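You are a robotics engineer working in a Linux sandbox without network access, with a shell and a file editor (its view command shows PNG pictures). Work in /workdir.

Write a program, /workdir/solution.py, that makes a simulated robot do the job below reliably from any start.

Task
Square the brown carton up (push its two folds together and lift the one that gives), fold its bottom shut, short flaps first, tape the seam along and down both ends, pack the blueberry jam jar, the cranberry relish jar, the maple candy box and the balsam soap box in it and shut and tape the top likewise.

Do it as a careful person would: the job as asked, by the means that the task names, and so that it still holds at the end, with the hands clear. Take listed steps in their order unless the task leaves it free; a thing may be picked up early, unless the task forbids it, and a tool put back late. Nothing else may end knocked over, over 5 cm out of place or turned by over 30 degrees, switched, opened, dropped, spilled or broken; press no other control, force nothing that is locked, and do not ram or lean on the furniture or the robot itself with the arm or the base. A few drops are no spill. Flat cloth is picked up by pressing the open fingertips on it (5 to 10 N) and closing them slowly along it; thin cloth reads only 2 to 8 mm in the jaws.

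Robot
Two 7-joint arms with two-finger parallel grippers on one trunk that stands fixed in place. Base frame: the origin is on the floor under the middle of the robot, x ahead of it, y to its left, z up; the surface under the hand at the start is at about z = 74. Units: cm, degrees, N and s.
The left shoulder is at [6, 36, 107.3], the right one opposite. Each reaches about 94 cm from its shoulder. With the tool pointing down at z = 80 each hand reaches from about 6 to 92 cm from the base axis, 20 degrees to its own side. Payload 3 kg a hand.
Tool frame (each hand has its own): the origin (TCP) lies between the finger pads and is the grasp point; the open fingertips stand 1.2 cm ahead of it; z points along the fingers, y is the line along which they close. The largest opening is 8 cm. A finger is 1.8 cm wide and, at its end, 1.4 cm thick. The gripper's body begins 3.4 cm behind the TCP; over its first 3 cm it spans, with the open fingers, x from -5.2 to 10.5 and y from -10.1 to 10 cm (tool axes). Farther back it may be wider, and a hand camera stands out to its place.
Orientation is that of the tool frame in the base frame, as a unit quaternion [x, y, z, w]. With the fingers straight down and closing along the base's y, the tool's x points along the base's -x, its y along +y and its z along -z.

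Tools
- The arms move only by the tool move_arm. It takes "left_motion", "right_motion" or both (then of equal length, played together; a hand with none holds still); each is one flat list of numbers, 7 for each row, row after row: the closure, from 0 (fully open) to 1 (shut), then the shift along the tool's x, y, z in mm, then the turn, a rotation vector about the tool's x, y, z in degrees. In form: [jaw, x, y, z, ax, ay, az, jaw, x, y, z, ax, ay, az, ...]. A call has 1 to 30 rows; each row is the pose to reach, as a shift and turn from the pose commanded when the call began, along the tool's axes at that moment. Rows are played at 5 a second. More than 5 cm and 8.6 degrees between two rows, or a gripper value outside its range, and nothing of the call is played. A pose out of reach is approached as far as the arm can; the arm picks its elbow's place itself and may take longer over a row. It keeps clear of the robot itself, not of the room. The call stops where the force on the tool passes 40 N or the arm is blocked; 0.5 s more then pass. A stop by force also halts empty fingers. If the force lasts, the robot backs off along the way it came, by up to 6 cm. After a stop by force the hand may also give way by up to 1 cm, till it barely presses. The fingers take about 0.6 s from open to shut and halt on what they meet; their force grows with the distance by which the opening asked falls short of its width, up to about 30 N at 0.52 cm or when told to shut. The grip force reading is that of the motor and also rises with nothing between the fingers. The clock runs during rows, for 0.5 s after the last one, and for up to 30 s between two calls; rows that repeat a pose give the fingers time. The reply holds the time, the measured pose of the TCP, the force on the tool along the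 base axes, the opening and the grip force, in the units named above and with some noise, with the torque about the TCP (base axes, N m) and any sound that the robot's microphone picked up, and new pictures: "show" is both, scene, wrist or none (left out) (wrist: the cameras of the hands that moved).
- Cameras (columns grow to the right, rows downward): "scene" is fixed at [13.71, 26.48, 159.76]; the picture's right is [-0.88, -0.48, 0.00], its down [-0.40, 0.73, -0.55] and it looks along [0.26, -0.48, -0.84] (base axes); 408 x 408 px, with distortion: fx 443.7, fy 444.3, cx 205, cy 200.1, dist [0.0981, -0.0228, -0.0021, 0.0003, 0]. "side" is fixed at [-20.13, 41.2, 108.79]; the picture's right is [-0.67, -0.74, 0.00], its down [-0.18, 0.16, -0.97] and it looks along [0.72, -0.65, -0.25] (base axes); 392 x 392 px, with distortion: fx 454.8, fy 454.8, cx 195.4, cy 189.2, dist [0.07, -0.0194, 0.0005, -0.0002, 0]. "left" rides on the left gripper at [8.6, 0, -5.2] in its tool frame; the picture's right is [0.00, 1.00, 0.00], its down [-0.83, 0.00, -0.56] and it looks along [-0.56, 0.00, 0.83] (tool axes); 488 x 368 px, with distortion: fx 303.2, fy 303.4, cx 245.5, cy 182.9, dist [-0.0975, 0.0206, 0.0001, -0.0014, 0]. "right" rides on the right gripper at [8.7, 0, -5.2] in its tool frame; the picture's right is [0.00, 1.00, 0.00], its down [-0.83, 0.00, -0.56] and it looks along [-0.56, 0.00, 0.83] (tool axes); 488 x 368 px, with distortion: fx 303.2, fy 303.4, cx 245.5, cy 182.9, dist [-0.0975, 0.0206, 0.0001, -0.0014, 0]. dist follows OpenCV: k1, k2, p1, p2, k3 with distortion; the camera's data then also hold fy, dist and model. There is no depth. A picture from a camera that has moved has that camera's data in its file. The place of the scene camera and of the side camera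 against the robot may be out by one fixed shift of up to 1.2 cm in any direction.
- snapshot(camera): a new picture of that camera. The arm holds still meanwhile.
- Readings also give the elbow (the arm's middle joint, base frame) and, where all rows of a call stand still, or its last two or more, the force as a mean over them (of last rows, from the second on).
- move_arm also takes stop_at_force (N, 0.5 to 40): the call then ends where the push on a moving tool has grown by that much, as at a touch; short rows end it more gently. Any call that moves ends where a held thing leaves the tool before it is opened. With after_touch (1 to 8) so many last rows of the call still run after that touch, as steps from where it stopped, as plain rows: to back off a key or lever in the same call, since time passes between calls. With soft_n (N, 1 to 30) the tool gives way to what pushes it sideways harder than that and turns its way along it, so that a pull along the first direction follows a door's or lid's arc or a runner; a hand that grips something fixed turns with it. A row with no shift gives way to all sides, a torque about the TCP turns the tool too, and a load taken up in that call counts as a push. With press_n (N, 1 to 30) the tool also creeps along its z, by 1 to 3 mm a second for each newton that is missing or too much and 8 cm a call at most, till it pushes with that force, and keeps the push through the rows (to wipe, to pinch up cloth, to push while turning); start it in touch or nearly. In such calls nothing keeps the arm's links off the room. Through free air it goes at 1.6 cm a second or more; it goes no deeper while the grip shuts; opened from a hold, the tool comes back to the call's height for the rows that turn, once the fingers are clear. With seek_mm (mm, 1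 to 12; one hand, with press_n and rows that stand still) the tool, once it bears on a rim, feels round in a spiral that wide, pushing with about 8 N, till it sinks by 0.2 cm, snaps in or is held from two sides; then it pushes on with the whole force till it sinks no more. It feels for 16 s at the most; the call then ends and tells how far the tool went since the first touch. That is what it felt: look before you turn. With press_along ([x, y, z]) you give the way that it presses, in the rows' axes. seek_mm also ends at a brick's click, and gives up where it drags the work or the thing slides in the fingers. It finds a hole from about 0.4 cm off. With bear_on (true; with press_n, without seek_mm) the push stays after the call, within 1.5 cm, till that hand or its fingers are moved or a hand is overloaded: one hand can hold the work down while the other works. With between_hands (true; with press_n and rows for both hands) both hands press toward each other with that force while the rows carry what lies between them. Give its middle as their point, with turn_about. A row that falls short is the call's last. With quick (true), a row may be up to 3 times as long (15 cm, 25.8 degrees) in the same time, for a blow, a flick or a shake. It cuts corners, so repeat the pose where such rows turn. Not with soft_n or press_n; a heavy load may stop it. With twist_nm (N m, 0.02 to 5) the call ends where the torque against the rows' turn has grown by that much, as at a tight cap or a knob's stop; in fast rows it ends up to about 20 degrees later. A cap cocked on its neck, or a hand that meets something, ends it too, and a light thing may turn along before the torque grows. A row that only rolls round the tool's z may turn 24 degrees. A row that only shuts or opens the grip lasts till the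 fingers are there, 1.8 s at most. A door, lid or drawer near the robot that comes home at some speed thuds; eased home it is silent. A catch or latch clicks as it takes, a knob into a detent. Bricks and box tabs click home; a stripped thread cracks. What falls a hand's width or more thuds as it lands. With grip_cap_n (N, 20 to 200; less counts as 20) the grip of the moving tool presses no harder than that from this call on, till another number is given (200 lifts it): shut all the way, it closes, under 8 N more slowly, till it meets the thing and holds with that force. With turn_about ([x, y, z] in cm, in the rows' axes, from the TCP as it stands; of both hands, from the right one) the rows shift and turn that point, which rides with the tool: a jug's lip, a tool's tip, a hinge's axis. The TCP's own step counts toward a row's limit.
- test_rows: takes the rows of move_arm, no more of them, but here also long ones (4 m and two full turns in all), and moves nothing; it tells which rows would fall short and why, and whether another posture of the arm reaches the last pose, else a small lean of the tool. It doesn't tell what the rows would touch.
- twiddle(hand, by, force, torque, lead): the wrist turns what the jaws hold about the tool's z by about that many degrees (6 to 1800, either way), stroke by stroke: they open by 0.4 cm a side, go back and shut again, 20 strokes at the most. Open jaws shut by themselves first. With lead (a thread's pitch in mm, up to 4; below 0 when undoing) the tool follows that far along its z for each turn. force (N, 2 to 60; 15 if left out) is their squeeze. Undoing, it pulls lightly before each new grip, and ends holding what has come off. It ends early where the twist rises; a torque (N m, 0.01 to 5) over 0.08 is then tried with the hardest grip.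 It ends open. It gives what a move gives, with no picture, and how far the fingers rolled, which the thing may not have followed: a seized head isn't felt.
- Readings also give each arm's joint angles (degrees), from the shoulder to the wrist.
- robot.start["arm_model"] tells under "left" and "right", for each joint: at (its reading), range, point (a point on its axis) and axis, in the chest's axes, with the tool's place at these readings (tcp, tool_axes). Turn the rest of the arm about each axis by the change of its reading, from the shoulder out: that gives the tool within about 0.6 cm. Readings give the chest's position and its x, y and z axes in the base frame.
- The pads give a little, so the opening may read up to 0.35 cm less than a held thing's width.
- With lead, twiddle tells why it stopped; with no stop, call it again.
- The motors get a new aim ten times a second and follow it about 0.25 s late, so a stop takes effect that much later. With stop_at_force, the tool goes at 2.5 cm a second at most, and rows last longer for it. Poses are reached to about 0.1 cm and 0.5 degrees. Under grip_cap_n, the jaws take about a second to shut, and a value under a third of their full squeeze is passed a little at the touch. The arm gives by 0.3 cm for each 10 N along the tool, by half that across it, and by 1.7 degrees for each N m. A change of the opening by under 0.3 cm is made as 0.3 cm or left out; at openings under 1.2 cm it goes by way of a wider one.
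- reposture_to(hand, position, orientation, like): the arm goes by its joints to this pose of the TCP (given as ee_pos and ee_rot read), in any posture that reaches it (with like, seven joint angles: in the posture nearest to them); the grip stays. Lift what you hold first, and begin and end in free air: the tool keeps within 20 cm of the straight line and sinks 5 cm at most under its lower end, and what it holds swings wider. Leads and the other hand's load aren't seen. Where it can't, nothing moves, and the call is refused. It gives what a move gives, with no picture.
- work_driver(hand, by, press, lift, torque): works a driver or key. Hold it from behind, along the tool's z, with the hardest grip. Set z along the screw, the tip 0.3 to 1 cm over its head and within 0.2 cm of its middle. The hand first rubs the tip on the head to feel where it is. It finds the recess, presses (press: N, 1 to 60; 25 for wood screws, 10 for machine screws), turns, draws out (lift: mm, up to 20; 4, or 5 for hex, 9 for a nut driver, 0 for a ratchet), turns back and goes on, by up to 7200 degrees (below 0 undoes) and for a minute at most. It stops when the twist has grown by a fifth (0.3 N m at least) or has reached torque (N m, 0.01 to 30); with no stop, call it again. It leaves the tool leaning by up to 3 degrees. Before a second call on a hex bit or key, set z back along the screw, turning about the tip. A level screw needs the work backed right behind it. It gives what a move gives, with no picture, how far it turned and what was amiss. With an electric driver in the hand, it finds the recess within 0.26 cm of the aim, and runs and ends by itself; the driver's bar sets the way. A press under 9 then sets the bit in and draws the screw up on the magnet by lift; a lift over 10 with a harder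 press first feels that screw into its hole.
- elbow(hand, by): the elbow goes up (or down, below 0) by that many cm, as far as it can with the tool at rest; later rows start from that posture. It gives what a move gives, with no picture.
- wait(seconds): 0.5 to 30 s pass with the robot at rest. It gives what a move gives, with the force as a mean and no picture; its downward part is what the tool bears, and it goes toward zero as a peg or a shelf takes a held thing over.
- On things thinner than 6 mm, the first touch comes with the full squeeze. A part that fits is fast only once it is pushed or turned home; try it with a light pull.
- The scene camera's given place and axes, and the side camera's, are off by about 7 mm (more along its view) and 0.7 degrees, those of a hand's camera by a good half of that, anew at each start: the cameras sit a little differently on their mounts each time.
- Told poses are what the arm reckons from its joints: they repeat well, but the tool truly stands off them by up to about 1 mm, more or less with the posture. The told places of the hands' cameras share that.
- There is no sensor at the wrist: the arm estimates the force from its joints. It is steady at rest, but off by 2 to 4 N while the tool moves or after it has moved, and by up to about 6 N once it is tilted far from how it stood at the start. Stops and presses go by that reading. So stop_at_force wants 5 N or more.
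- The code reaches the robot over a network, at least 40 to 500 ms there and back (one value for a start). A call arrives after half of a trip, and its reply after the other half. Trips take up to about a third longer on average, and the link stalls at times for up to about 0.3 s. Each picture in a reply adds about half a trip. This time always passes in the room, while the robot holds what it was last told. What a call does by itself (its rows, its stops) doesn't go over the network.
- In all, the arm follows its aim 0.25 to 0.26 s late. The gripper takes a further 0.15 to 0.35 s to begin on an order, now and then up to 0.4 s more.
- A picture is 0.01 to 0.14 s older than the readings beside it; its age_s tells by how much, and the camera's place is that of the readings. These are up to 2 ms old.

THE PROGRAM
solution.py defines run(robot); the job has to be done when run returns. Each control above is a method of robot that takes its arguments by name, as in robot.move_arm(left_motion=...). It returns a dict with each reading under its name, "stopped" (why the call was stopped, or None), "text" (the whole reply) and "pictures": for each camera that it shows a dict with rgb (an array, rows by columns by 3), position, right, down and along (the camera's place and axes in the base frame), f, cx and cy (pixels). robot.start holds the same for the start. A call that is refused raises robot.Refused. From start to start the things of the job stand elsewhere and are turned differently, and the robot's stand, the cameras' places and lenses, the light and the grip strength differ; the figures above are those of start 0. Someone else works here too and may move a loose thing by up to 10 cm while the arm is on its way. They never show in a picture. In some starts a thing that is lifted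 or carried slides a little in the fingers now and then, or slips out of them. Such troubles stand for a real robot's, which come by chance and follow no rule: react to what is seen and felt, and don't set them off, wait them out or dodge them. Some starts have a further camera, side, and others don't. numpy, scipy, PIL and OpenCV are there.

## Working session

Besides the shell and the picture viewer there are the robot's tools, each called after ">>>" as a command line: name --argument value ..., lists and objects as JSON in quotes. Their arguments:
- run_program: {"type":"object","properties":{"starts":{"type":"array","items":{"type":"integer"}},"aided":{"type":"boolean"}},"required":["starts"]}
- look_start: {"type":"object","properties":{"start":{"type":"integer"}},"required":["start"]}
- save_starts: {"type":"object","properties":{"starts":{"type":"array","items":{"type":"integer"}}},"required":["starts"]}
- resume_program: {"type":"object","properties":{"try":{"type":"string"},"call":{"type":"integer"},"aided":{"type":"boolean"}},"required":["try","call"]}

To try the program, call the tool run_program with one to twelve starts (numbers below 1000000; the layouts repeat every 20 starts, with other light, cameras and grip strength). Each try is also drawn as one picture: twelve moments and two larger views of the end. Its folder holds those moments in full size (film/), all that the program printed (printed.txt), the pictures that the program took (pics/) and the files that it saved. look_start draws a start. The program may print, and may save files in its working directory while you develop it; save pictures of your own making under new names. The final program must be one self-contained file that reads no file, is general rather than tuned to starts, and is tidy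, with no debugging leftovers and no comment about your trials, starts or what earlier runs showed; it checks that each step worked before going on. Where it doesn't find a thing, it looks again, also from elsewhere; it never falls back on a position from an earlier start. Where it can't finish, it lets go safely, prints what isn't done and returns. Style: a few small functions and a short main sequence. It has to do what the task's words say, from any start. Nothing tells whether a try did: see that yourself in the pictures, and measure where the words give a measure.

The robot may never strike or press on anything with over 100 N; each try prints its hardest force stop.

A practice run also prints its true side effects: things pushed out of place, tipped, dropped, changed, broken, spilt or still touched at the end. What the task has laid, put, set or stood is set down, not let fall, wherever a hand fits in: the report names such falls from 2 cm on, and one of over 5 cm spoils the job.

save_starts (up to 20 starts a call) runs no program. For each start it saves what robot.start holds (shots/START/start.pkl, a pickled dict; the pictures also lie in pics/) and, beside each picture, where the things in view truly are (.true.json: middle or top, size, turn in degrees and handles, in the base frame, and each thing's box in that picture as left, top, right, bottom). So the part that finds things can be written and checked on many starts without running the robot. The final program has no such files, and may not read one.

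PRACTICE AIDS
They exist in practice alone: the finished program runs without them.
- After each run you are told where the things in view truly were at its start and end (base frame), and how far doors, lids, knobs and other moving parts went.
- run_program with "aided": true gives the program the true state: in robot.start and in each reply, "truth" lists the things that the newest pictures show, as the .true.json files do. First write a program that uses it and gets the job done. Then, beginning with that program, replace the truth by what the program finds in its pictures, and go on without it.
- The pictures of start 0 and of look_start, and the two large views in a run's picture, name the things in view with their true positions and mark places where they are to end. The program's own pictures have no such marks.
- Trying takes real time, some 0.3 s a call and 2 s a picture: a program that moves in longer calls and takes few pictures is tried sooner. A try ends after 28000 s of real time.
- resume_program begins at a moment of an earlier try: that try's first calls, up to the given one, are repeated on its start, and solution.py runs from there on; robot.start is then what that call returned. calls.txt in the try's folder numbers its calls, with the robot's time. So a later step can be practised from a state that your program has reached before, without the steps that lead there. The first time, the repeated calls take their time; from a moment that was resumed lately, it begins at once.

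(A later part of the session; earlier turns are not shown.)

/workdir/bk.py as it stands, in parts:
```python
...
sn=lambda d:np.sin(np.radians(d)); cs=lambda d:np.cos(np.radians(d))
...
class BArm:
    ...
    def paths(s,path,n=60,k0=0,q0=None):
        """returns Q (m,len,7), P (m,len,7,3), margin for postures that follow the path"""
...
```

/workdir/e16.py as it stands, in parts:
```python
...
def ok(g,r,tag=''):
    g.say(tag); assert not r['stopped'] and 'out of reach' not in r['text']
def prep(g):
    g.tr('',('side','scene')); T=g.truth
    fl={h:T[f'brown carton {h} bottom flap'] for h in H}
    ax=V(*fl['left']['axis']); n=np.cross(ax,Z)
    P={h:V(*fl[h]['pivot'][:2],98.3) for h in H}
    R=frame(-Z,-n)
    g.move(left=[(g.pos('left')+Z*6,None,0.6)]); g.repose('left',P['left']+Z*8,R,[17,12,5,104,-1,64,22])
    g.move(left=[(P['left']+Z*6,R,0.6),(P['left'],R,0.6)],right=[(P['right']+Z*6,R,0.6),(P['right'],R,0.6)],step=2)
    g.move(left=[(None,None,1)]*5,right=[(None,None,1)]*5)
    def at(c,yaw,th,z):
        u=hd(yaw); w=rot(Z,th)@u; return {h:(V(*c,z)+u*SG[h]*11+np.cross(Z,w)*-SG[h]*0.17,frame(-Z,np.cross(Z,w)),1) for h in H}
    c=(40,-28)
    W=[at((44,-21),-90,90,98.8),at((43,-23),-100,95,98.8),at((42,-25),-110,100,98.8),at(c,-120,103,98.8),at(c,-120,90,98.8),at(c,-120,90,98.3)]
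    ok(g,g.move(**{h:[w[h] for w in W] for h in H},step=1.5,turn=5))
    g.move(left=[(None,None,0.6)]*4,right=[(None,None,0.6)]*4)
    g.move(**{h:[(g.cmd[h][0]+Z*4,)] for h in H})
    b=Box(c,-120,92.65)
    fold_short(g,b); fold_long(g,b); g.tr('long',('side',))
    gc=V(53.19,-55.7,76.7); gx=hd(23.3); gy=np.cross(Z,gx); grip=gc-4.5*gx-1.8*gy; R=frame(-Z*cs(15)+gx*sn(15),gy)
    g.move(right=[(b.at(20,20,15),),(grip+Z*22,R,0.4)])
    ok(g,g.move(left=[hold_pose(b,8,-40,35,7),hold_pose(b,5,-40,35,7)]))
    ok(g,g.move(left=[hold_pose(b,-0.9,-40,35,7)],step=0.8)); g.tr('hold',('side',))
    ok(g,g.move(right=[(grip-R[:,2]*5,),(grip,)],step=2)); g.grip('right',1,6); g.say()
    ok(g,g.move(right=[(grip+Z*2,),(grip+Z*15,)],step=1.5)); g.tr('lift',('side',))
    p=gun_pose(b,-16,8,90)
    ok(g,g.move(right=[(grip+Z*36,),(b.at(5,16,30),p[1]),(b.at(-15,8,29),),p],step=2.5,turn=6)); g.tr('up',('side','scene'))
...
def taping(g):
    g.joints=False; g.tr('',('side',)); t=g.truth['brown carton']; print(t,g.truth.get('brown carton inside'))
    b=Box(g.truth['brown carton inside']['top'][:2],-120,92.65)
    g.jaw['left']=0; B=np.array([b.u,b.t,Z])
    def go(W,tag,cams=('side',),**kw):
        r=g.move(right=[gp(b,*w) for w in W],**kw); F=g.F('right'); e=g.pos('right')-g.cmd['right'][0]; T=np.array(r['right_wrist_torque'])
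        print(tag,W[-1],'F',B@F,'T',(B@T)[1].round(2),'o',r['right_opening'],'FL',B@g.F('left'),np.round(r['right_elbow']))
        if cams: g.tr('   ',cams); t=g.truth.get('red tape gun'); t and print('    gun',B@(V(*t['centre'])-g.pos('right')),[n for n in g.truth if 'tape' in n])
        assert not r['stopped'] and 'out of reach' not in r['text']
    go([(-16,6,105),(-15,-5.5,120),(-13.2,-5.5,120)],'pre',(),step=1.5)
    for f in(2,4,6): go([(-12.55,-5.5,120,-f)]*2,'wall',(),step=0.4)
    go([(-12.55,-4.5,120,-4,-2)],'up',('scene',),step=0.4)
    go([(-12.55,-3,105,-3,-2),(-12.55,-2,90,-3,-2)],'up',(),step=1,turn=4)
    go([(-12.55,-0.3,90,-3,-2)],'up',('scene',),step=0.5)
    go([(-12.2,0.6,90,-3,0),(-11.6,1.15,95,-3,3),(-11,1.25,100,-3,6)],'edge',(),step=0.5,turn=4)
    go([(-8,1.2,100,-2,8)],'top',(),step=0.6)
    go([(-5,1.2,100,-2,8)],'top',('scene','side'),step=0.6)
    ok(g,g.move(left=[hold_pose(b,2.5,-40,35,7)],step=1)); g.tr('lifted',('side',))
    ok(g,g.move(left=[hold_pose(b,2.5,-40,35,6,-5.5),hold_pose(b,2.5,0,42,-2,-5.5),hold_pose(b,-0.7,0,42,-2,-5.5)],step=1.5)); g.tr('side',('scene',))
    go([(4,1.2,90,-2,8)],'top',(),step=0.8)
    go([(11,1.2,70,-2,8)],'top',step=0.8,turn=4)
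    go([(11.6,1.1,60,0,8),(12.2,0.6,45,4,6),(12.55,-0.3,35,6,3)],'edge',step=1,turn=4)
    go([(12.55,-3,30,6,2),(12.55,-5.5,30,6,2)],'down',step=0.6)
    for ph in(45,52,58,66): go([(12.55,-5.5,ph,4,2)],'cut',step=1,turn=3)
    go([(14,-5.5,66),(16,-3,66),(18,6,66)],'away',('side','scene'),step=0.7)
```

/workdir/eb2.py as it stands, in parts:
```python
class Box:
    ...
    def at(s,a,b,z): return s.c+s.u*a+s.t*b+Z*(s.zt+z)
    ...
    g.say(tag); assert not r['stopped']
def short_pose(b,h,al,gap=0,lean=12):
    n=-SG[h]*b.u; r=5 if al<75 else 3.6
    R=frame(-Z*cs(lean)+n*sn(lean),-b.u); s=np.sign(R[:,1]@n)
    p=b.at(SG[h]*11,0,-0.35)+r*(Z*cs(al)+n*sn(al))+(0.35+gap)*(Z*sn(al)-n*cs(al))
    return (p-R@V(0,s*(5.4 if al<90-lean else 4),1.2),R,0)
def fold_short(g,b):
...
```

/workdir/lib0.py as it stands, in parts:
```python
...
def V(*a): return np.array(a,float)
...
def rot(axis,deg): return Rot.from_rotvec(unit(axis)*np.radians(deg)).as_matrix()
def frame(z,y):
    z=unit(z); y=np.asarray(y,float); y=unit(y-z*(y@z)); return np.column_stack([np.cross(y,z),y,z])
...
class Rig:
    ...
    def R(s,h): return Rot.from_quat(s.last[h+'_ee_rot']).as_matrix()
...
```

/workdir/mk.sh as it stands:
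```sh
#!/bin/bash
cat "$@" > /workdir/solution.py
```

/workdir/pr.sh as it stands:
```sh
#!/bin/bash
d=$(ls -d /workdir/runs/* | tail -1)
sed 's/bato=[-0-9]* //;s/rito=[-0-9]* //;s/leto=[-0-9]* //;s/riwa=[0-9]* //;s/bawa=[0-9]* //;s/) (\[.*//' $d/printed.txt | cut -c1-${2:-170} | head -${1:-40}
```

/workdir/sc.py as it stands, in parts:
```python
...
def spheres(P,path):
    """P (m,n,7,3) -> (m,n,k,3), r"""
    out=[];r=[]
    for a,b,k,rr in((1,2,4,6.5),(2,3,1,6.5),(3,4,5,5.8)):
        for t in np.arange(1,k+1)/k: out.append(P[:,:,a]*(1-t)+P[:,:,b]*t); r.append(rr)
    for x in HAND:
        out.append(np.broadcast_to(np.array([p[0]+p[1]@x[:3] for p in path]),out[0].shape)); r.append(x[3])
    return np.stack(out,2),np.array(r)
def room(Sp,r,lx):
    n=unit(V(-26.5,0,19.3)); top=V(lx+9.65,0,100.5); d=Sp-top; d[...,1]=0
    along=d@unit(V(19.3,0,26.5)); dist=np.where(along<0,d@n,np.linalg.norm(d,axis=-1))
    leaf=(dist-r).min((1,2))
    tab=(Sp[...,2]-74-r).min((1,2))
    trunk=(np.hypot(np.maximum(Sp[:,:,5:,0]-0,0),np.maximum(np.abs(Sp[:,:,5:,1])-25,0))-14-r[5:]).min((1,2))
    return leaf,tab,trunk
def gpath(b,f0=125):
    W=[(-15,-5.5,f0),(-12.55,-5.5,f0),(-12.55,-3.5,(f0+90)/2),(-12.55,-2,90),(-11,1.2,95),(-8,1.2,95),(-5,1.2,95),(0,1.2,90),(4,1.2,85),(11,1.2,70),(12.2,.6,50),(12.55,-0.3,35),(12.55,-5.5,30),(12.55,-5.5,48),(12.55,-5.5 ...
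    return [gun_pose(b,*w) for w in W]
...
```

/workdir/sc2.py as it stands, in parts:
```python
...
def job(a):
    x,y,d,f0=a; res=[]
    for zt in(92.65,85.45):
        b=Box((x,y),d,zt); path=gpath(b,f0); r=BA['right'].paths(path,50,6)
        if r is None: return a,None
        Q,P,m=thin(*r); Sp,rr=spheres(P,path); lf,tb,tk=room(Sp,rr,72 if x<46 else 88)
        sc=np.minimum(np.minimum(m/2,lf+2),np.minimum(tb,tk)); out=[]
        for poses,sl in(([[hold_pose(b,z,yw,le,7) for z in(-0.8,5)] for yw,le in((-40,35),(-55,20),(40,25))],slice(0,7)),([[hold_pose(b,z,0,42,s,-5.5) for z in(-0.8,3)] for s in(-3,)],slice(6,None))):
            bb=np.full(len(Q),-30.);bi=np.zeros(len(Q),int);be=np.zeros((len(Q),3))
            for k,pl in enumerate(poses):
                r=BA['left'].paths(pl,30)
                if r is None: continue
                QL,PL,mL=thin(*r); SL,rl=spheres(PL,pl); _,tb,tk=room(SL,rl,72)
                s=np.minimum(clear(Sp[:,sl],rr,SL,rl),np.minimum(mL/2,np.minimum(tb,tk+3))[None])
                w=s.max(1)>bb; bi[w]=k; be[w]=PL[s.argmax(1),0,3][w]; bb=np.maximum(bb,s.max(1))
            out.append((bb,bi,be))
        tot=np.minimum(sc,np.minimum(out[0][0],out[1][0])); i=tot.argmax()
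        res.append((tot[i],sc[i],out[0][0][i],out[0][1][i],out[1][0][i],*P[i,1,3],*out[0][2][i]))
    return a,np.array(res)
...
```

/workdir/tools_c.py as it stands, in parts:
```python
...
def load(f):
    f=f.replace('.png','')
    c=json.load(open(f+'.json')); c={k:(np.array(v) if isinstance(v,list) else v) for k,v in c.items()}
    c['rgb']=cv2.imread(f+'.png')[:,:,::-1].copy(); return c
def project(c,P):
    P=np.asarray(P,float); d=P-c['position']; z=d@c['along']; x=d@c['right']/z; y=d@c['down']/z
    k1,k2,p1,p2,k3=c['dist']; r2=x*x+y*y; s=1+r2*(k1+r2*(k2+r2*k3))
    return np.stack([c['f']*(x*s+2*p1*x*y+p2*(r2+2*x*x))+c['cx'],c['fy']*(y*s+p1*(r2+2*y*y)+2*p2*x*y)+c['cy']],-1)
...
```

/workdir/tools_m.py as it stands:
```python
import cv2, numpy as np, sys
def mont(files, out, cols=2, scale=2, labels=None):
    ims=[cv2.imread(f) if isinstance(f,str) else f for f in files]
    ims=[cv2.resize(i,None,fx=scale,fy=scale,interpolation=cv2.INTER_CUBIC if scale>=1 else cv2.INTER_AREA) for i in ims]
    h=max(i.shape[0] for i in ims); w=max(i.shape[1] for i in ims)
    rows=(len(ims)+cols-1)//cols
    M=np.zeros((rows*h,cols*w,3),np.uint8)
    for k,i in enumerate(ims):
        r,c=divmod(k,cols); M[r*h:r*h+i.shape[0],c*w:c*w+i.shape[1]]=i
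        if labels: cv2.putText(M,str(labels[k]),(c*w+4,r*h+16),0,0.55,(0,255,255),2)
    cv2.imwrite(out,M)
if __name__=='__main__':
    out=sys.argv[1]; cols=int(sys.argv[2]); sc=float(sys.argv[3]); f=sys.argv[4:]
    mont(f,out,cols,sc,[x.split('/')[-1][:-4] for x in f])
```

View /workdir/tmp/a.png

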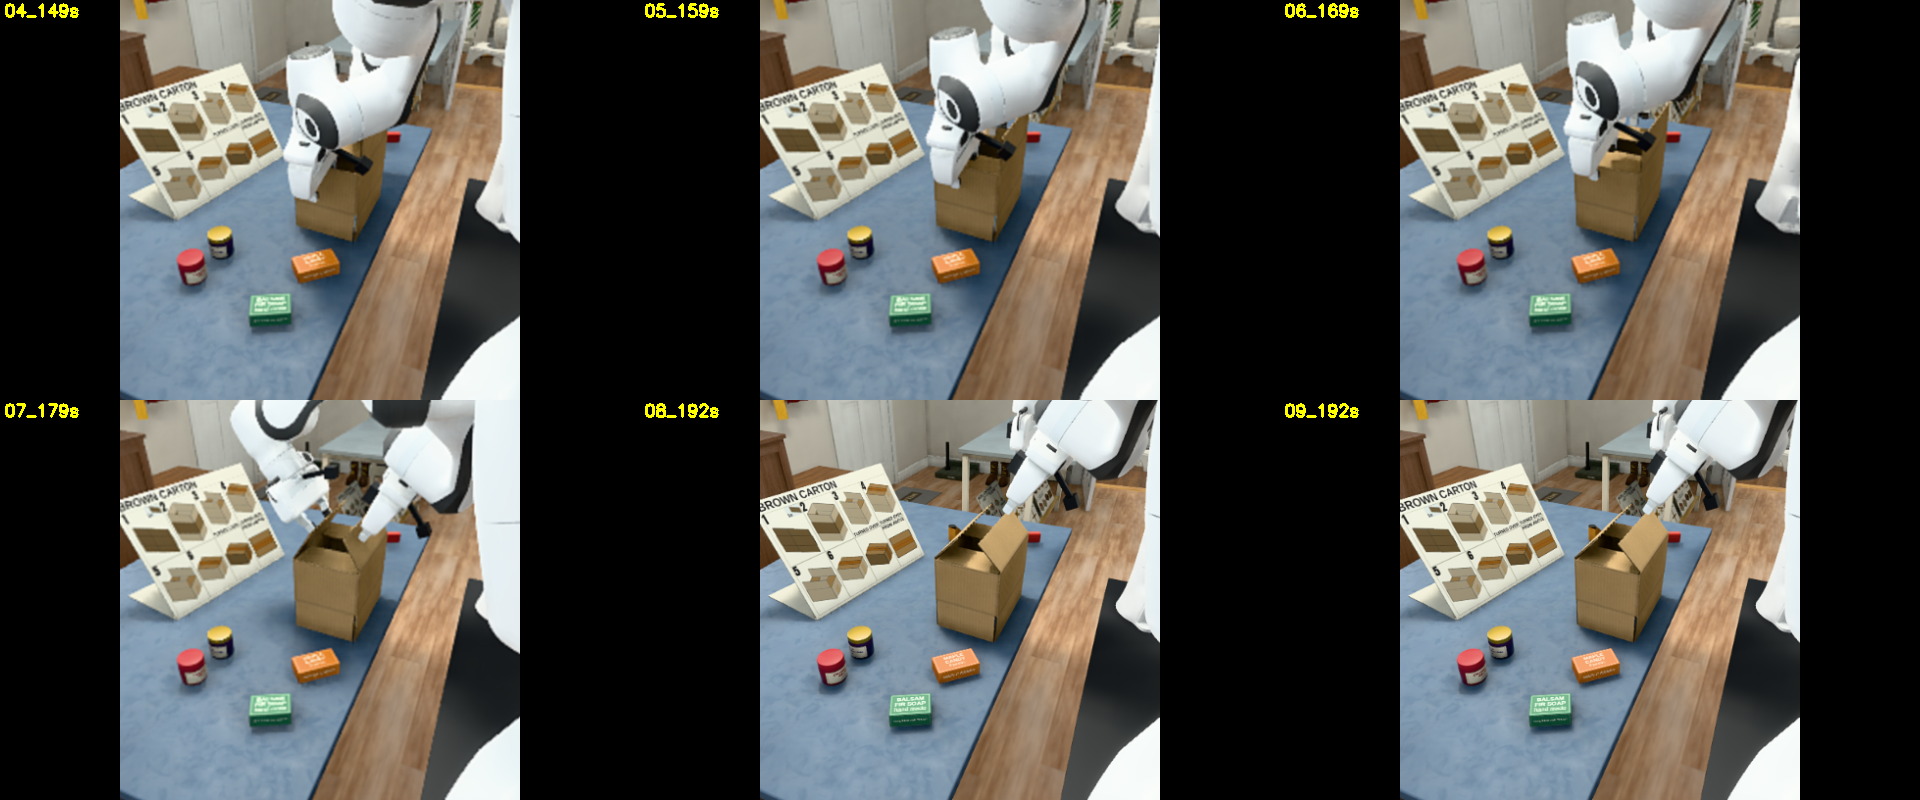

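```bash
cd /workdir && python3 - <<'E'
s=open('eb2.py').read()
s=s.replace("""    R=frame(-Z*cs(lean)+n*sn(lean),-b.u); s=np.sign(R[:,1]@n)
    p=b.at(SG[h]*11,0,-0.35)+r*(Z*cs(al)+n*sn(al))+(0.35+gap)*(Z*sn(al)-n*cs(al))
    return (p-R@V(0,s*(5.4 if al<90-lean else 4),1.2),R,0)""","""    side=SIDE[h]; R=rot(b.u,-side)@frame(-Z*cs(lean)+n*sn(lean),-b.u); s=np.sign(R[:,1]@n)
    p=b.at(SG[h]*11,-2,-0.35)+r*(Z*cs(al)+n*sn(al))+(0.35+gap)*(Z*sn(al)-n*cs(al))
    return (p-R@V(-0.9*(side>0),s*(5.4 if al<90-lean else 4),1.2),R,0)""")
s=s.replace("def short_pose","SIDE={'left':0,'right':22}\ndef short_pose")
open('eb2.py','w').write(s)
E
cat > sc3.py <<'E'
from sc2 import *
import sc
def one(h,path,lx):
    r=BA[h].paths(path,30)
    if r is None: return -9
    Q,P,m=r; Sp,rr=spheres(P,path); lf,tb,tk=room(Sp,rr,lx)
    m=np.minimum(m,168-Q[:,:,3].max(1)); ok=P[:,:,3,2].min(1)>105
    return np.where(ok,np.minimum(np.minimum(m/2,lf+2),np.minimum(tb,tk+3)),-8).max()
def job3(a):
    x,y,d=a; out=[]
    for zt in(92.65,85.45):
        b=Box((x,y),d,zt); lx=72 if x<46 else 88
        out.append([one(h,[f(b,h,al) for al in A],lx) for f,A in((short_pose,(0,45,90,130,168)),(long_pose,(0,40,96))) for h in H])
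    return a,np.array(out).min(0)
if __name__=='__main__':
    b=Box((40,-28),240,92); print(short_pose(b,'right',90)[1][:,2]@b.t)
    A=[(x,y,d) for d in(240,255,270) for x in(38,40,42,44,48) for y in(-34,-28,-22,-16)]
    with Pool() as p: R=dict(p.map(job3,A)); T=dict(p.map(job,[a+(120,) for a in A]))
    for d in(240,255,270):
      for x in(38,40,42,44,48):
        print(d,x,' | '.join(' '.join('%2.0f'%v for v in R[x,y,d])+(' t  .' if T[x,y,d,120] is None else ' t%3.0f'%T[x,y,d,120][:,0].min()) for y in(-34,-28,-22,-16)))
E
time OMP_NUM_THREADS=1 python3 sc3.py
```

```text
-0.3664205405688386
240 38 10  2  4 12 t  4 | 10 -1  4 12 t  4 | 10 -10  1 12 t  1 | 10 -17 -4 12 t  0
240 40 10  3  6 12 t  2 | 10  0  6 12 t  3 | 10 -2  3 12 t  2 | 10 -3 -0 12 t  1
240 42 10  4  8 12 t  1 | 10  2  7 12 t  2 | 10 -0  4 12 t  1 | 10 -1  2 12 t  0
240 44 10  6 10 12 t -1 | 10  3  9 12 t -1 | 10  2  6 12 t -2 | 10  1  4 12 t  .
240 48 10  9 11 12 t -7 | 10  6 11 12 t  . | 10  5  9 12 t  . | 10  4  7 12 t  .
255 38 10  6  3 12 t  2 | 10  3  0 12 t  3 | 10  2 -2 12 t  2 | 10  1 -4 12 t  1
255 40 10  7  4 12 t  1 | 10  5  2 12 t  1 | 10  3 -0 12 t  0 | 10  2 -3 12 t -1
255 42 10  8  6 12 t -1 | 10  6  4 12 t -1 | 10  5  1 12 t -2 | 10  4 -1 12 t -4
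255 44 10 10  7 12 t -2 | 10  8  5 12 t -4 | 10  7  3 12 t -5 | 10  6 -0 12 t  .
255 48 10 10 10 12 t -5 | 10 10  9 12 t -7 | 10 10  6 12 t  . | 10  9  3 12 t  .
270 38  6  8 -2 12 t  0 |  4  7 -2 12 t-17 |  3  6 -2 12 t-17 |  6  6 -4 12 t-17
270 40  8 10 -0 12 t  0 |  6  8 -1 12 t -1 |  5  8 -2 12 t-17 |  7  7 -3 12 t-17
270 42  9 10  2 12 t  0 |  8 10 -1 12 t -2 |  7  9 -1 12 t -4 |  8  9 -2 12 t -7
270 44 10 10  3 12 t  1 |  9 10  1 12 t -2 |  8 10 -0 12 t -4 | 10 10 -1 12 t -7
270 48 10 10  6 12 t -0 | 10 10  5 12 t -4 | 10 10  3 12 t -7 | 10 10  2 12 t  .
real	0m18.008s
user	0m34.272s
sys	0m0.300s
```

```bash
cd /workdir
sed -i 's/c=(40,-28)$/c=(41,-32)/; s/at((44,-21),-90,90,98.8),at((43,-23),-100,95,98.8),at((42,-25),-110,100,98.8),at(c,-120,103,98.8),at(c,-120,90,98.8),at(c,-120,90,98.3)/at((44,-21),-90,90,98.8),at((44,-24),-100,95,98.8),at((43,-28),-110,100,98.8),at(c,-115,103,98.8),at(c,-115,90,98.8),at(c,-115,90,98.3)/; s/b=Box(c,-120,92.65)/b=Box(c,-115,92.65)/; s/\[:2\],-120,92.65)/[:2],g.truth["brown carton inside"]["yaw"],92.65)/' e16.py
sed -i "s/    g.say(tag); assert not r\['stopped'\]$/    g.say(tag); assert not r['stopped'] and 'out of reach' not in r['text']/" eb2.py
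./mk.sh lib0.py ebase.py eb2.py e16.py; grep -n "115" e16.py | cut -c1-100
```

```text
20:    W=[at((44,-21),-90,90,98.8),at((44,-24),-100,95,98.8),at((43,-28),-110,100,98.8),at(c,-115,10
24:    b=Box(c,-115,92.65)
```

>>> resume_program --try "019_start14" --call 33 --aided true

```text
start 14: the program crashed; ended at 132 s after 25 calls; force stops 0; side effects: gift carton back bottom is still touched; gift carton front bottom is still touched; gift gun is still touched; picture: runs/029_start14/film.png
truly, at the start (base frame, cm): brown carton middle [47.6, -17.6, 74.2], turned -94.0 degrees; blueberry jam jar middle [63.4, 6.1, 76.8], turned 159.0 degrees; brown carton inside top [42.7, -17.3, 81.8], turned -94.0 degrees; cranberry relish jar middle [64.2, 14.7, 76.8], turned -90.0 degrees; maple candy box middle [42.0, 3.3, 75.5], turned -137.0 degrees; balsam soap box middle [44.9, 17.2, 75.5], turned -153.0 degrees; brown carton back wall middle [46.5, -32.6, 75.1], turned to 178.0 degrees (shut 90.0, open 0.0); brown carton back bottom flap middle [37.1, -31.9, 75.1], turned to 0.0 degrees (shut 90.0, open 0.0); brown carton right wall middle [46.2, -36.1, 74.4], turned to 2.0 degrees (shut 90.0, open 0.0); brown carton back top flap middle [55.8, -33.3, 75.1], turned to 0.0 degrees (shut 90.0, open 0.0); brown carton right bottom flap middle [37.2, -35.4, 74.4], turned to -0.0 degrees (shut 90.0, open 0.0); brown carton left wall middle [47.9, -14.1, 74.8], turned to 2.0 degrees (shut 90.0, open 0.0); brown carton front bottom flap middle [38.3, -16.9, 74.2], turned to 0.0 degrees (shut 90.0, open 0.0); brown carton left bottom flap middle [38.9, -13.4, 74.8], turned to 0.0 degrees (shut 90.0, open 0.0); brown carton right top flap middle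 [55.2, -36.8, 74.4], turned to -0.0 degrees (shut 90.0, open 0.0); brown carton front top flap middle [57.0, -18.3, 74.2], turned to 0.0 degrees (shut 90.0, open 0.0)
truly, at the end (base frame, cm): brown carton middle [33.1, -28.2, 87.1], turned -121.0 degrees; blueberry jam jar middle [63.4, 6.1, 76.8], turned 159.0 degrees; brown carton inside top [39.7, -32.2, 92.1], turned -121.0 degrees; cranberry relish jar middle [64.2, 14.7, 76.8], turned -90.0 degrees; maple candy box middle [42.0, 3.3, 75.5], turned -137.0 degrees; balsam soap box middle [44.9, 17.2, 75.5], turned -153.0 degrees; brown carton right bottom flap middle [35.9, -38.7, 92.4], turned to 89.1 degrees (shut 90.0, open 0.0); brown carton back bottom flap middle [43.0, -34.6, 94.2], turned to 67.3 degrees (shut 90.0, open 0.0); red tape gun middle [54.5, -42.4, 117.1], turned 24.0 degrees; brown carton front bottom flap middle [36.3, -30.2, 93.1], turned to 83.5 degrees (shut 90.0, open 0.0); brown carton right wall middle [33.8, -42.0, 87.1], turned to 88.5 degrees (shut 90.0, open 0.0); brown carton back wall middle [46.1, -36.5, 87.1], turned to 91.5 degrees (shut 90.0, open 0.0); brown carton left bottom flap middle [43.3, -26.0, 92.4], turned to 89.4 degrees (shut 90.0, open 0.0); brown carton right top flap middle [33.8, -41.9, 78.2], turned to -0.0 degrees (shut 90.0, open 0.0); brown carton left wall middle [45.3, -22.8, 87.1], turned to 88.5 degrees (shut 90.0, open 0.0); brown carton back top flap middle [46.0, -36.4, 77.8], turned to 1.7 degrees (shut 90.0, open 0.0)
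truly, parts that move: brown carton back wall turns from 90 (shut) to 0 (open) degrees: 178 at the start, 90.2 to 178 on the way, 91.5 at the end; brown carton back bottom flap turns from 90 (shut) to 0 (open) degrees: 0 at the start, 0 to 90.3 on the way, 67.3 at the end; brown carton right wall turns from 90 (shut) to 0 (open) degrees: 2 at the start, 2 to 89.8 on the way, 88.5 at the end; brown carton back top flap turns from 90 (shut) to 0 (open) degrees: 0 at the start, -0.2 to 1.7 on the way, 1.7 at the end; brown carton right bottom flap turns from 90 (shut) to 0 (open) degrees: -0 at the start, -0.2 to 160.2 on the way, 89.1 at the end; brown carton left wall turns from 90 (shut) to 0 (open) degrees: 2 at the start, 2 to 89.8 on the way, 88.5 at the end; brown carton front bottom flap turns from 90 (shut) to 0 (open) degrees: 0 at the start, 0 to 90.3 on the way, 83.5 at the end; brown carton left bottom flap turns from 90 (shut) to 0 (open) degrees: 0 at the start, -0.1 to 158.4 on the way, 89.4 at the end
1 [40, 44, 33, 85, -45, 26, 28] [-9, -6, -21, 142, 16, 36, -66]
 t=115.7 | l [ 38.07 -38.39  95.25] err [ 0.01 -0.    1.65] 4.0 F[-1.4  1.4 25.9] o8.01 g0.1 | r [ 49.67 -59.1   98.73] err [-0.1   0.03  0.03] 0.2 F[-0.6 -0.9 -1.5] o4.8 g0.1 [43, 46, 28, 85, -52, 22, 33] [-9, -6, -21, 142, 16, 36, -66]
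hold babo=72 bato=1 bawa=91 frbo=86 frto=3 lebo=90 lewa=89 ribo=89 rito=-0 riwa=89 ([33.3, -28.2, 87.1], -122.0, 90) ([39.8, -32.2, 92.1], -122.0)
 t=119.4 | l [ 38.1  -38.42  95.2 ] err [ 0.04 -0.03  1.6 ] 4.2 F[-1.3  0.8 26. ] o8.01 g0.1 | r [ 49.7  -59.16  76.74] err [-0.07 -0.03  0.04] 0.2 F[-0.1 -1.6 -2. ] o4.8 g0.1 [43, 46, 28, 85, -52, 22, 33] [-14, 28, -9, 135, 65, 16, -108]
 t=121.8 | l [ 38.1  -38.42  95.2 ] err [ 0.04 -0.03  1.6 ] 4.2 F[-0.9  0.6 25.5] o8.01 g0.4 | r [ 49.66 -59.14  76.71] err [-0.11 -0.01  0.01] 0.2 F[ 1.1 -1.8 -2.3] o2.2 g24.7 [43, 46, 28, 85, -52, 22, 33] [-15, 28, -9, 135, 66, 16, -109]
 t=124.9 | l [ 38.1  -38.42  95.19] err [ 0.04 -0.03  1.59] 4.2 F[-1.3  1.3 26. ] o8.01 g0.4 | r [ 49.66 -59.1   91.68] err [-0.11  0.03 -0.02] 0.1 F[-1.3 -0.9 -6.4] o2.2 g25.5 [43, 46, 28, 85, -52, 22, 33] [-5, 3, -23, 143, 29, 28, -77]
lift babo=72 bato=2 bawa=91 frbo=86 lebo=90 lewa=89 ribo=89 rito=-0 riwa=89 ([33.3, -28.2, 87.1], -122.0, 90) ([39.8, -32.3, 92.1], -122.0)
STOP stopped in row 27 (right hand): the arm was blocked; the commanded pose is now the measured one ['the right forearm leant on something, up to 22 N']
 t=131.4 | l [ 38.06 -38.45  95.55] err [0. 0. 0.] 0.0 F[-1.7 -0.8  6.6] o8.01 g0.0 | r [ 53.4  -43.96 122.21] err [0. 0. 0.] 0.0 F[-1.4 -0.1 -7.3] o2.2 g25.2 [44, 46, 28, 85, -52, 22, 33] [-6, 38, -18, 50, 24, 162, 12]
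Traceback (most recent call last):
  File "solution.py", line 261, in run
    g=Rig(robot); prep(g); taping(g)
                  ~~~~^^^
  File "solution.py", line 259, in prep
    ok(g,g.move(right=[(grip+Z*36,),(b.at(5,16,30),p[1]),(b.at(-15,8,29),),p],step=2.5,turn=6)); g.tr('up',('side','scene'))
    ~~^^^^^^^^^^^^^^^^^^^^^^^^^^^^^^^^^^^^^^^^^^^^^^^^^^^^^^^^^^^^^^^^^^^^^^^^^^^^^^^^^^^^^^^^^
  File "solution.py", line 233, in ok
    g.say(tag); assert not r['stopped'] and 'out of reach' not in r['text']
                       ^^^^^^^^^^^^^^^^^^^^^^^^^^^^^^^^^^^^^^^^^^^^^^^^^^^^
AssertionError
```

```bash
cd /workdir && ./pr.sh 8 260; cat runs/029_start14/calls.txt | tail -26 | tr '\n' ';'; python3 tools_m.py tmp/a.png 3 1 runs/029_start14/film/0[5-9]*.png runs/029_start14/film/11*.png
```

```text
 babo=0 frbo=0 lebo=-0 lewa=74 ribo=-0 ([38.2, -19.4, 87.1], -85.0, 90
 t=81.6 | l [ 45.67 -21.88  98.26] err [-0.05 -0.   -0.04] 0.3 F[-2.6 -2.5  0.9] o0.33 g25.0 | r [ 36.27 -42.17  98.35] err [-0.01 -0.05  0.05] 0.0 F[-0.2 -1.9 -1.5] o0.33 g24.9 [42, 33, 18, 86, -11, 62, 37] [-6, -38, -6, 167, -5, 50, 17]
short t=92.0 | l [ 44.96 -18.54  89.3 ] err [-0.17 -0.14  0.11] 0.4 F[-2.2 -4.4  4.4] o8.01 g0.0 | r [ 32.62 -43.52  89.58] err [0.02 0.09 0.07] 0.3 F[ 0.6  2.9 -0.8] o8.01 g0.1 [34, 32, 20, 104, 0, 39, 26] [-3, -17, -21, 164, 9, 54, -2]
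long t=103.5 | l [ 38.23 -30.84  94.35] err [-0.22 -0.03  0.33] 0.6 F[-3.1 -1.5  8.8] o8.01 g0.0 | r [ 43.98 -33.43  94.37] err [ 0.2  -0.13  0.34] 0.1 F[ 4.1 -3.8  5.7] o8.01 g0.0 [49, 35, 21, 95, -54, 38, 78] [6, 5, -9, 132, 15, 81, 14]
long babo=46 frbo=46 frto=2 lebo=87 lewa=89 ribo=87 ([33.5, -28.5, 87.1], -115.0, 90
 t=113.3 | l [ 37.99 -38.37  99.38] err [-0.07  0.02 -0.12] 0.6 F[-2.4 -1.8  2.5] o8.01 g0.0 | r [ 49.7  -59.14  98.69] err [-0.07 -0.01 -0.01] 0.3 F[-0.5 -0.6 -1.4] o4.8 g0.1 [40, 44, 33, 85, -45, 26, 28] [-9, -6, -21, 142, 16, 36, -66]
 t=115.7 | l [ 38.07 -38.39  95.25] err [ 0.01 -0.    1.65] 4.0 F[-1.4  1.4 25.9] o8.01 g0.1 | r [ 49.67 -59.1   98.73] err [-0.1   0.03  0.03] 0.2 F[-0.6 -0.9 -1.5] o4.8 g0.1 [43, 46, 28, 85, -52, 22, 33] [-9, -6, -21, 142, 16, 36, -66]
hold babo=72 frbo=86 frto=3 lebo=90 lewa=89 ribo=89 ([33.3, -28.2, 87.1], -122.0, 90
33 62.4 s snapshot;34 62.8 s snapshot;35 63.2 s snapshot;36 65.5 s move_arm;37 71.9 s reposture_to;38 74.8 s move_arm;39 77.2 s move_arm;40 81.6 s move_arm;41 83.6 s move_arm;42 84.8 s move_arm;43 86.8 s move_arm;44 92.0 s move_arm;45 95.6 s move_arm;46 99.1 s move_arm;47 103.5 s move_arm;48 106.5 s move_arm;49 106.8 s snapshot;50 111.1 s move_arm;51 113.3 s move_arm;52 115.7 s move_arm;53 116.1 s snapshot;54 119.4 s move_arm;55 121.8 s move_arm;56 124.9 s move_arm;57 125.2 s snapshot;58 131.4 s move_arm;
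```

View /workdir/tmp/a.png

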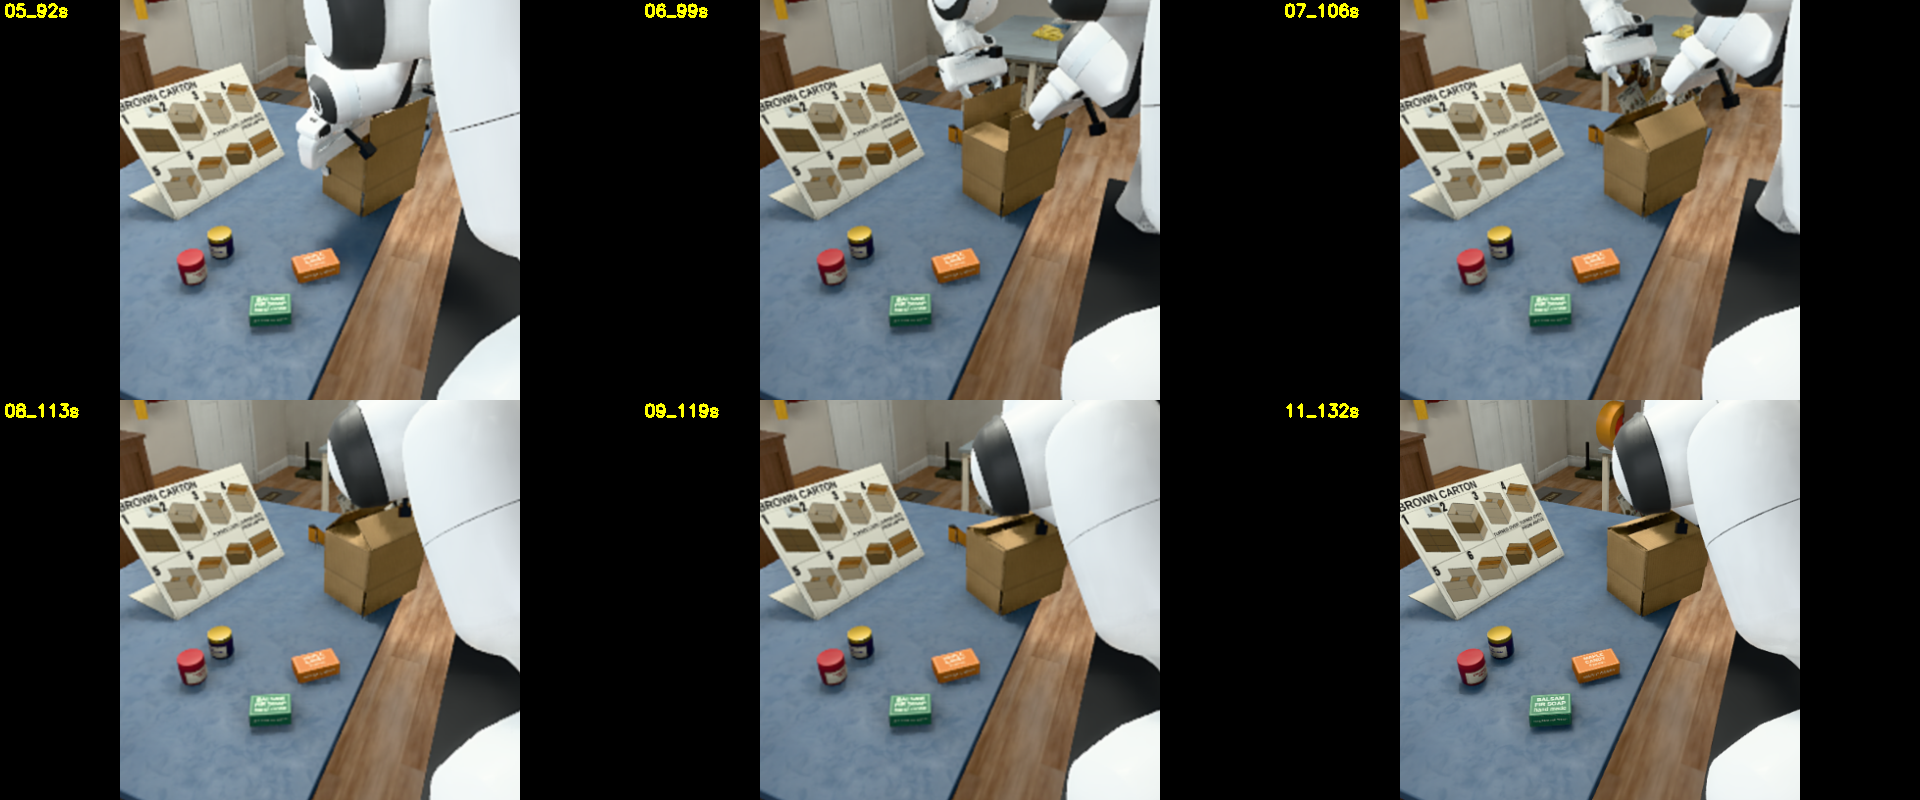

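```bash
cd /workdir
cat > tmp/edge.py <<'E'
import sys; sys.path.insert(0,'/workdir')
from tools_c import *; import glob
ims=[]
for k in range(20):
    acc=None
    for cam in('side','scene','left','right'):
        f=glob.glob(f'/workdir/shots/{k}/pics/*{cam}.png')
        if not f: continue
        c=load(f[0]); xs=np.arange(-85,45,0.4)[::-1]; ys=np.arange(5,95,0.4)[::-1]
        P=np.stack([*np.meshgrid(xs,ys)[::-1],np.full((len(ys),len(xs)),74.)],-1)
        d=P-c['position']; z=d@c['along']; ok=(z>0)&(np.hypot(d@c['right'],d@c['down'])<z*1.1)
        uv=project(c,P).astype(np.float32); im=cv2.remap(c['rgb'][:,:,::-1].copy(),uv[...,0],uv[...,1],cv2.INTER_LINEAR); im[~ok]=0
        hsv=cv2.cvtColor(im,cv2.COLOR_BGR2HSV); blue=(hsv[...,0]>95)&(hsv[...,0]<125)&(hsv[...,1]>50)
        if acc is None: acc=im
        else: m=blue|(acc.sum(2)==0); acc[m]=im[m]
    for x in(20,30,40,50,60,70): cv2.line(acc,(0,int((95-x)/0.4)),(400,int((95-x)/0.4)),(0,255,255) if x in(20,40) else (90,90,90),1)
    for y in(-60,-30,0,30): cv2.line(acc,(int((45-y)/0.4),0),(int((45-y)/0.4),400),(0,255,255) if y==0 else (90,90,90),1)
    ims.append(acc)
mont(ims,'/workdir/tmp/a.png',5,1.1,list(range(20)))
E
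python3 tmp/edge.py
cat > sc4.py <<'E'
from sc import *
from multiprocessing import Pool
def job(a):
    x,y,d,f0=a; res=[]
    for zt in(92.65,85.45):
        path=[(p,R@np.diag([-1,-1,1])) for p,R,_ in gpath(Box((x,y),d,zt),f0)]; r=BA['right'].paths(path,40,6)
        if r is None: return a,None
        Q,P,m=r; Sp,rr=spheres(P,path); lf,tb,tk=room(Sp,rr,x+28)
        sc=np.minimum(np.minimum(m/2,lf),np.minimum(tb,tk)); i=sc.argmax(); res.append((sc[i],m[i],lf[i],tk[i],*P[i,1,3]))
    return a,np.array(res)
A=[(x,y,d,f0) for f0 in(115,) for d in(75,90,105,120,135,150,165) for x in(46,52,58,64) for y in(-40,-30,-20,-10,0,10)]
with Pool() as p: R=dict(p.map(job,A))
for d in(75,90,105,120,135,150,165):
    print(d,' | '.join(' '.join('  .' if R[x,y,d,115] is None else '%3.0f'%R[x,y,d,115][:,0].min() for y in(-40,-30,-20,-10,0,10)) for x in(46,52,58,64)))
for a in sorted([a for a in A if R[a] is not None],key=lambda a:-R[a][:,0].min())[:6]: print(a,R[a].round().astype(int).tolist())
E
OMP_NUM_THREADS=1 python3 sc4.py
```

```text
75 -17   .   .   .   .   . |   1   .   .   .   .   . |   0   .   .   .   .   . |   0   .   .   .   .   .
90  -2  -7   .   .   .   . |   0 -19   .   .   .   . |   4   1   .   .   .   . |   4   1   .   .   .   .
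105   .  -4 -11   .   .   . |   .  -2   0   0   .   . |   .   5   1   0   .   . |   .   4   2   0   .   .
120   .   .  -8 -16  -8   . |   .   .  -2  -2  -2   . |   .   .   2   3   1   1 |   .   .   0   5   2   1
135   .   .   . -11 -11 -11 |   .   .   .  -5  -5  -5 |   .   .   .   .   1   1 |   .   .   .   .   .   .
150   .   .   .   .   . -12 |   .   .   .   .   .   . |   .   .   .   .   .   . |   .   .   .   .   .   .
165   .   .   .   .   .   . |   .   .   .   .   .   . |   .   .   .   .   .   . |   .   .   .   .   .   .
(58, -30, 105, 115) [[5, 14, 25, 5, 9, -68, 114], [5, 10, 21, 9, 9, -69, 107]]
(64, -10, 120, 115) [[9, 17, 18, 10, 26, -61, 111], [5, 10, 14, 10, 27, -61, 106]]
(58, -40, 90, 115) [[6, 16, 28, 6, -1, -68, 110], [4, 8, 24, 11, 0, -68, 104]]
(64, -30, 105, 115) [[4, 9, 25, 10, 15, -66, 116], [4, 7, 21, 12, 15, -67, 108]]
(64, -40, 90, 115) [[8, 16, 28, 11, 5, -69, 109], [4, 7, 24, 14, 5, -69, 104]]
(58, -10, 120, 115) [[4, 15, 18, 4, 21, -65, 109], [3, 7, 14, 4, 22, -64, 104]]
```

View /workdir/tmp/a.png

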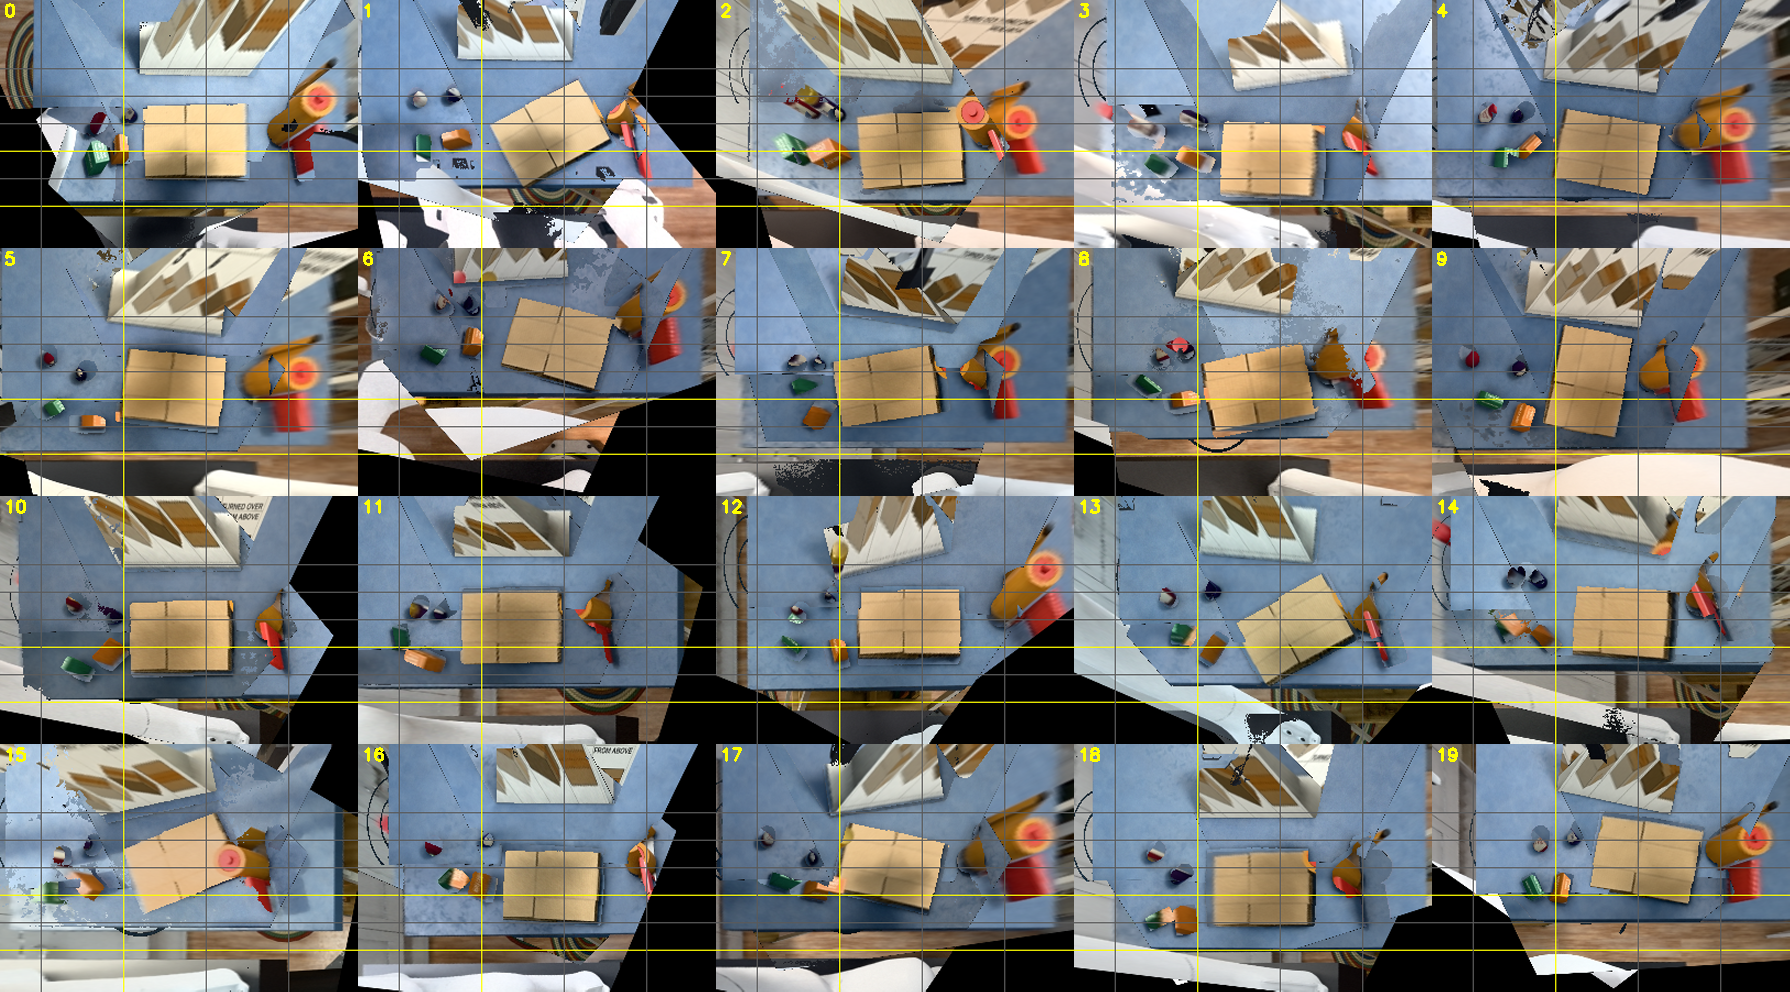

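```bash
cd /workdir
sed -i 's/(\[\[hold_pose(b,z,yw,le,7) for z in(-0.8,5)\] for yw,le in((-40,35),(-55,20),(40,25))\]/([[hold_pose(b,z,yw,le,s,-0.3) for z in(-0.8,2.5)] for yw,le,s in((-25,50,7),(-25,50,2),(-25,38,7),(-25,38,2))]/; s/hold_pose(b,z,0,42,s,-5.5) for z in(-0.8,3)\] for s in(-3,)/hold_pose(b,z,0,le,s,-5.5) for z in(-0.8,2.5)] for s,le in((-3,50),(3,50),(3,40))/' sc2.py
python3 - <<'E'
s=open('/workdir/sc2.py').read()
s=s.replace("slice(0,7)","slice(0,6)").replace("slice(6,None)","slice(5,None)")
s=s[:s.index("if __name__")]+'''if __name__=='__main__':
    A=[(x,y,d,f0) for f0 in(115,) for d in(240,250,260,270) for x in(38,41,44,49) for y in(-38,-32,-26,-20,-14)]
    with Pool() as p: R=dict(p.map(job,A))
    for d in(240,250,260,270):
        print(d,' | '.join(' '.join('  .' if R[x,y,d,115] is None else '%3.0f'%R[x,y,d,115][:,0].min() for y in(-38,-32,-26,-20,-14)) for x in(38,41,44,49)))
    for a in sorted([a for a in A if R[a] is not None and a[0]>40],key=lambda a:-R[a][:,0].min())[:8]+[(49,-32,270,115),(49,-38,270,115),(41,-26,260,115)]: print(a,R[a].round().astype(int).tolist())
'''
s=s.replace("72 if x<46 else 88","max(72,x+34)").replace("out[1][0][i],*P","out[1][0][i],out[1][1][i],*P")
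open('/workdir/sc2.py','w').write(s)
E
OMP_NUM_THREADS=1 python3 sc2.py
```

```text
240   4   3   3   3   3 |   6   6   6   4   3 |   6   6   6   5   3 |  -0   0   .   .   .
250   1   2   2   2   2 |   4   5   5   5   4 |   6   6   6   5   0 |  -0  -0  -4   .   .
260   0   1   2   2   2 |   2   3   4   3   3 |   4   5   5   4  -2 |   2  -1  -3   .   .
270  -1  -1   0  -6 -16 |   1   2   1   1   0 |   2   3   2   2  -3 |   2   2  -2   .   .
(44, -32, 250, 115) [[6, 13, 6, 1, 7, 0, 34, -37, 124, 32, 21, 119], [7, 9, 7, 0, 7, 2, 36, -37, 121, 30, 15, 115]]
(44, -26, 250, 115) [[6, 11, 6, 1, 8, 2, 35, -34, 122, 35, 27, 119], [7, 9, 7, 0, 8, 2, 36, -33, 119, 34, 21, 115]]
(41, -38, 240, 115) [[6, 11, 7, 1, 6, 0, 32, -42, 126, 28, 15, 119], [6, 6, 7, 0, 6, 0, 33, -34, 126, 24, 10, 114]]
(41, -32, 240, 115) [[6, 7, 8, 0, 6, 0, 32, -37, 127, 30, 18, 119], [6, 6, 6, 1, 6, 0, 31, -22, 123, 34, 21, 115]]
(41, -26, 240, 115) [[6, 9, 8, 0, 6, 0, 34, -39, 123, 34, 24, 119], [6, 6, 7, 1, 6, 0, 31, -21, 122, 36, 27, 115]]
(44, -38, 240, 115) [[7, 11, 7, 1, 9, 0, 34, -41, 124, 26, 13, 120], [6, 6, 7, 0, 7, 0, 34, -33, 123, 24, 9, 113]]
(44, -32, 240, 115) [[7, 10, 7, 1, 9, 0, 34, -36, 124, 32, 21, 120], [6, 6, 7, 1, 9, 2, 34, -29, 122, 33, 20, 116]]
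(44, -26, 240, 115) [[7, 8, 7, 0, 9, 0, 36, -37, 121, 34, 24, 120], [6, 6, 7, 0, 9, 2, 35, -28, 121, 35, 22, 115]]
(49, -32, 270, 115) [[2, 15, 2, 0, 5, 0, 32, -25, 124, 16, 7, 118], [3, 10, 3, 0, 4, 1, 33, -24, 122, 17, 6, 114]]
(49, -38, 270, 115) [[2, 12, 4, 0, 2, 0, 32, -31, 126, 18, 6, 106], [4, 10, 6, 1, 4, 0, 34, -30, 124, 25, 10, 112]]
(41, -26, 260, 115) [[5, 10, 7, 1, 5, 2, 33, -33, 126, 35, 26, 118], [4, 10, 7, 0, 4, 2, 32, -26, 125, 33, 20, 115]]
```

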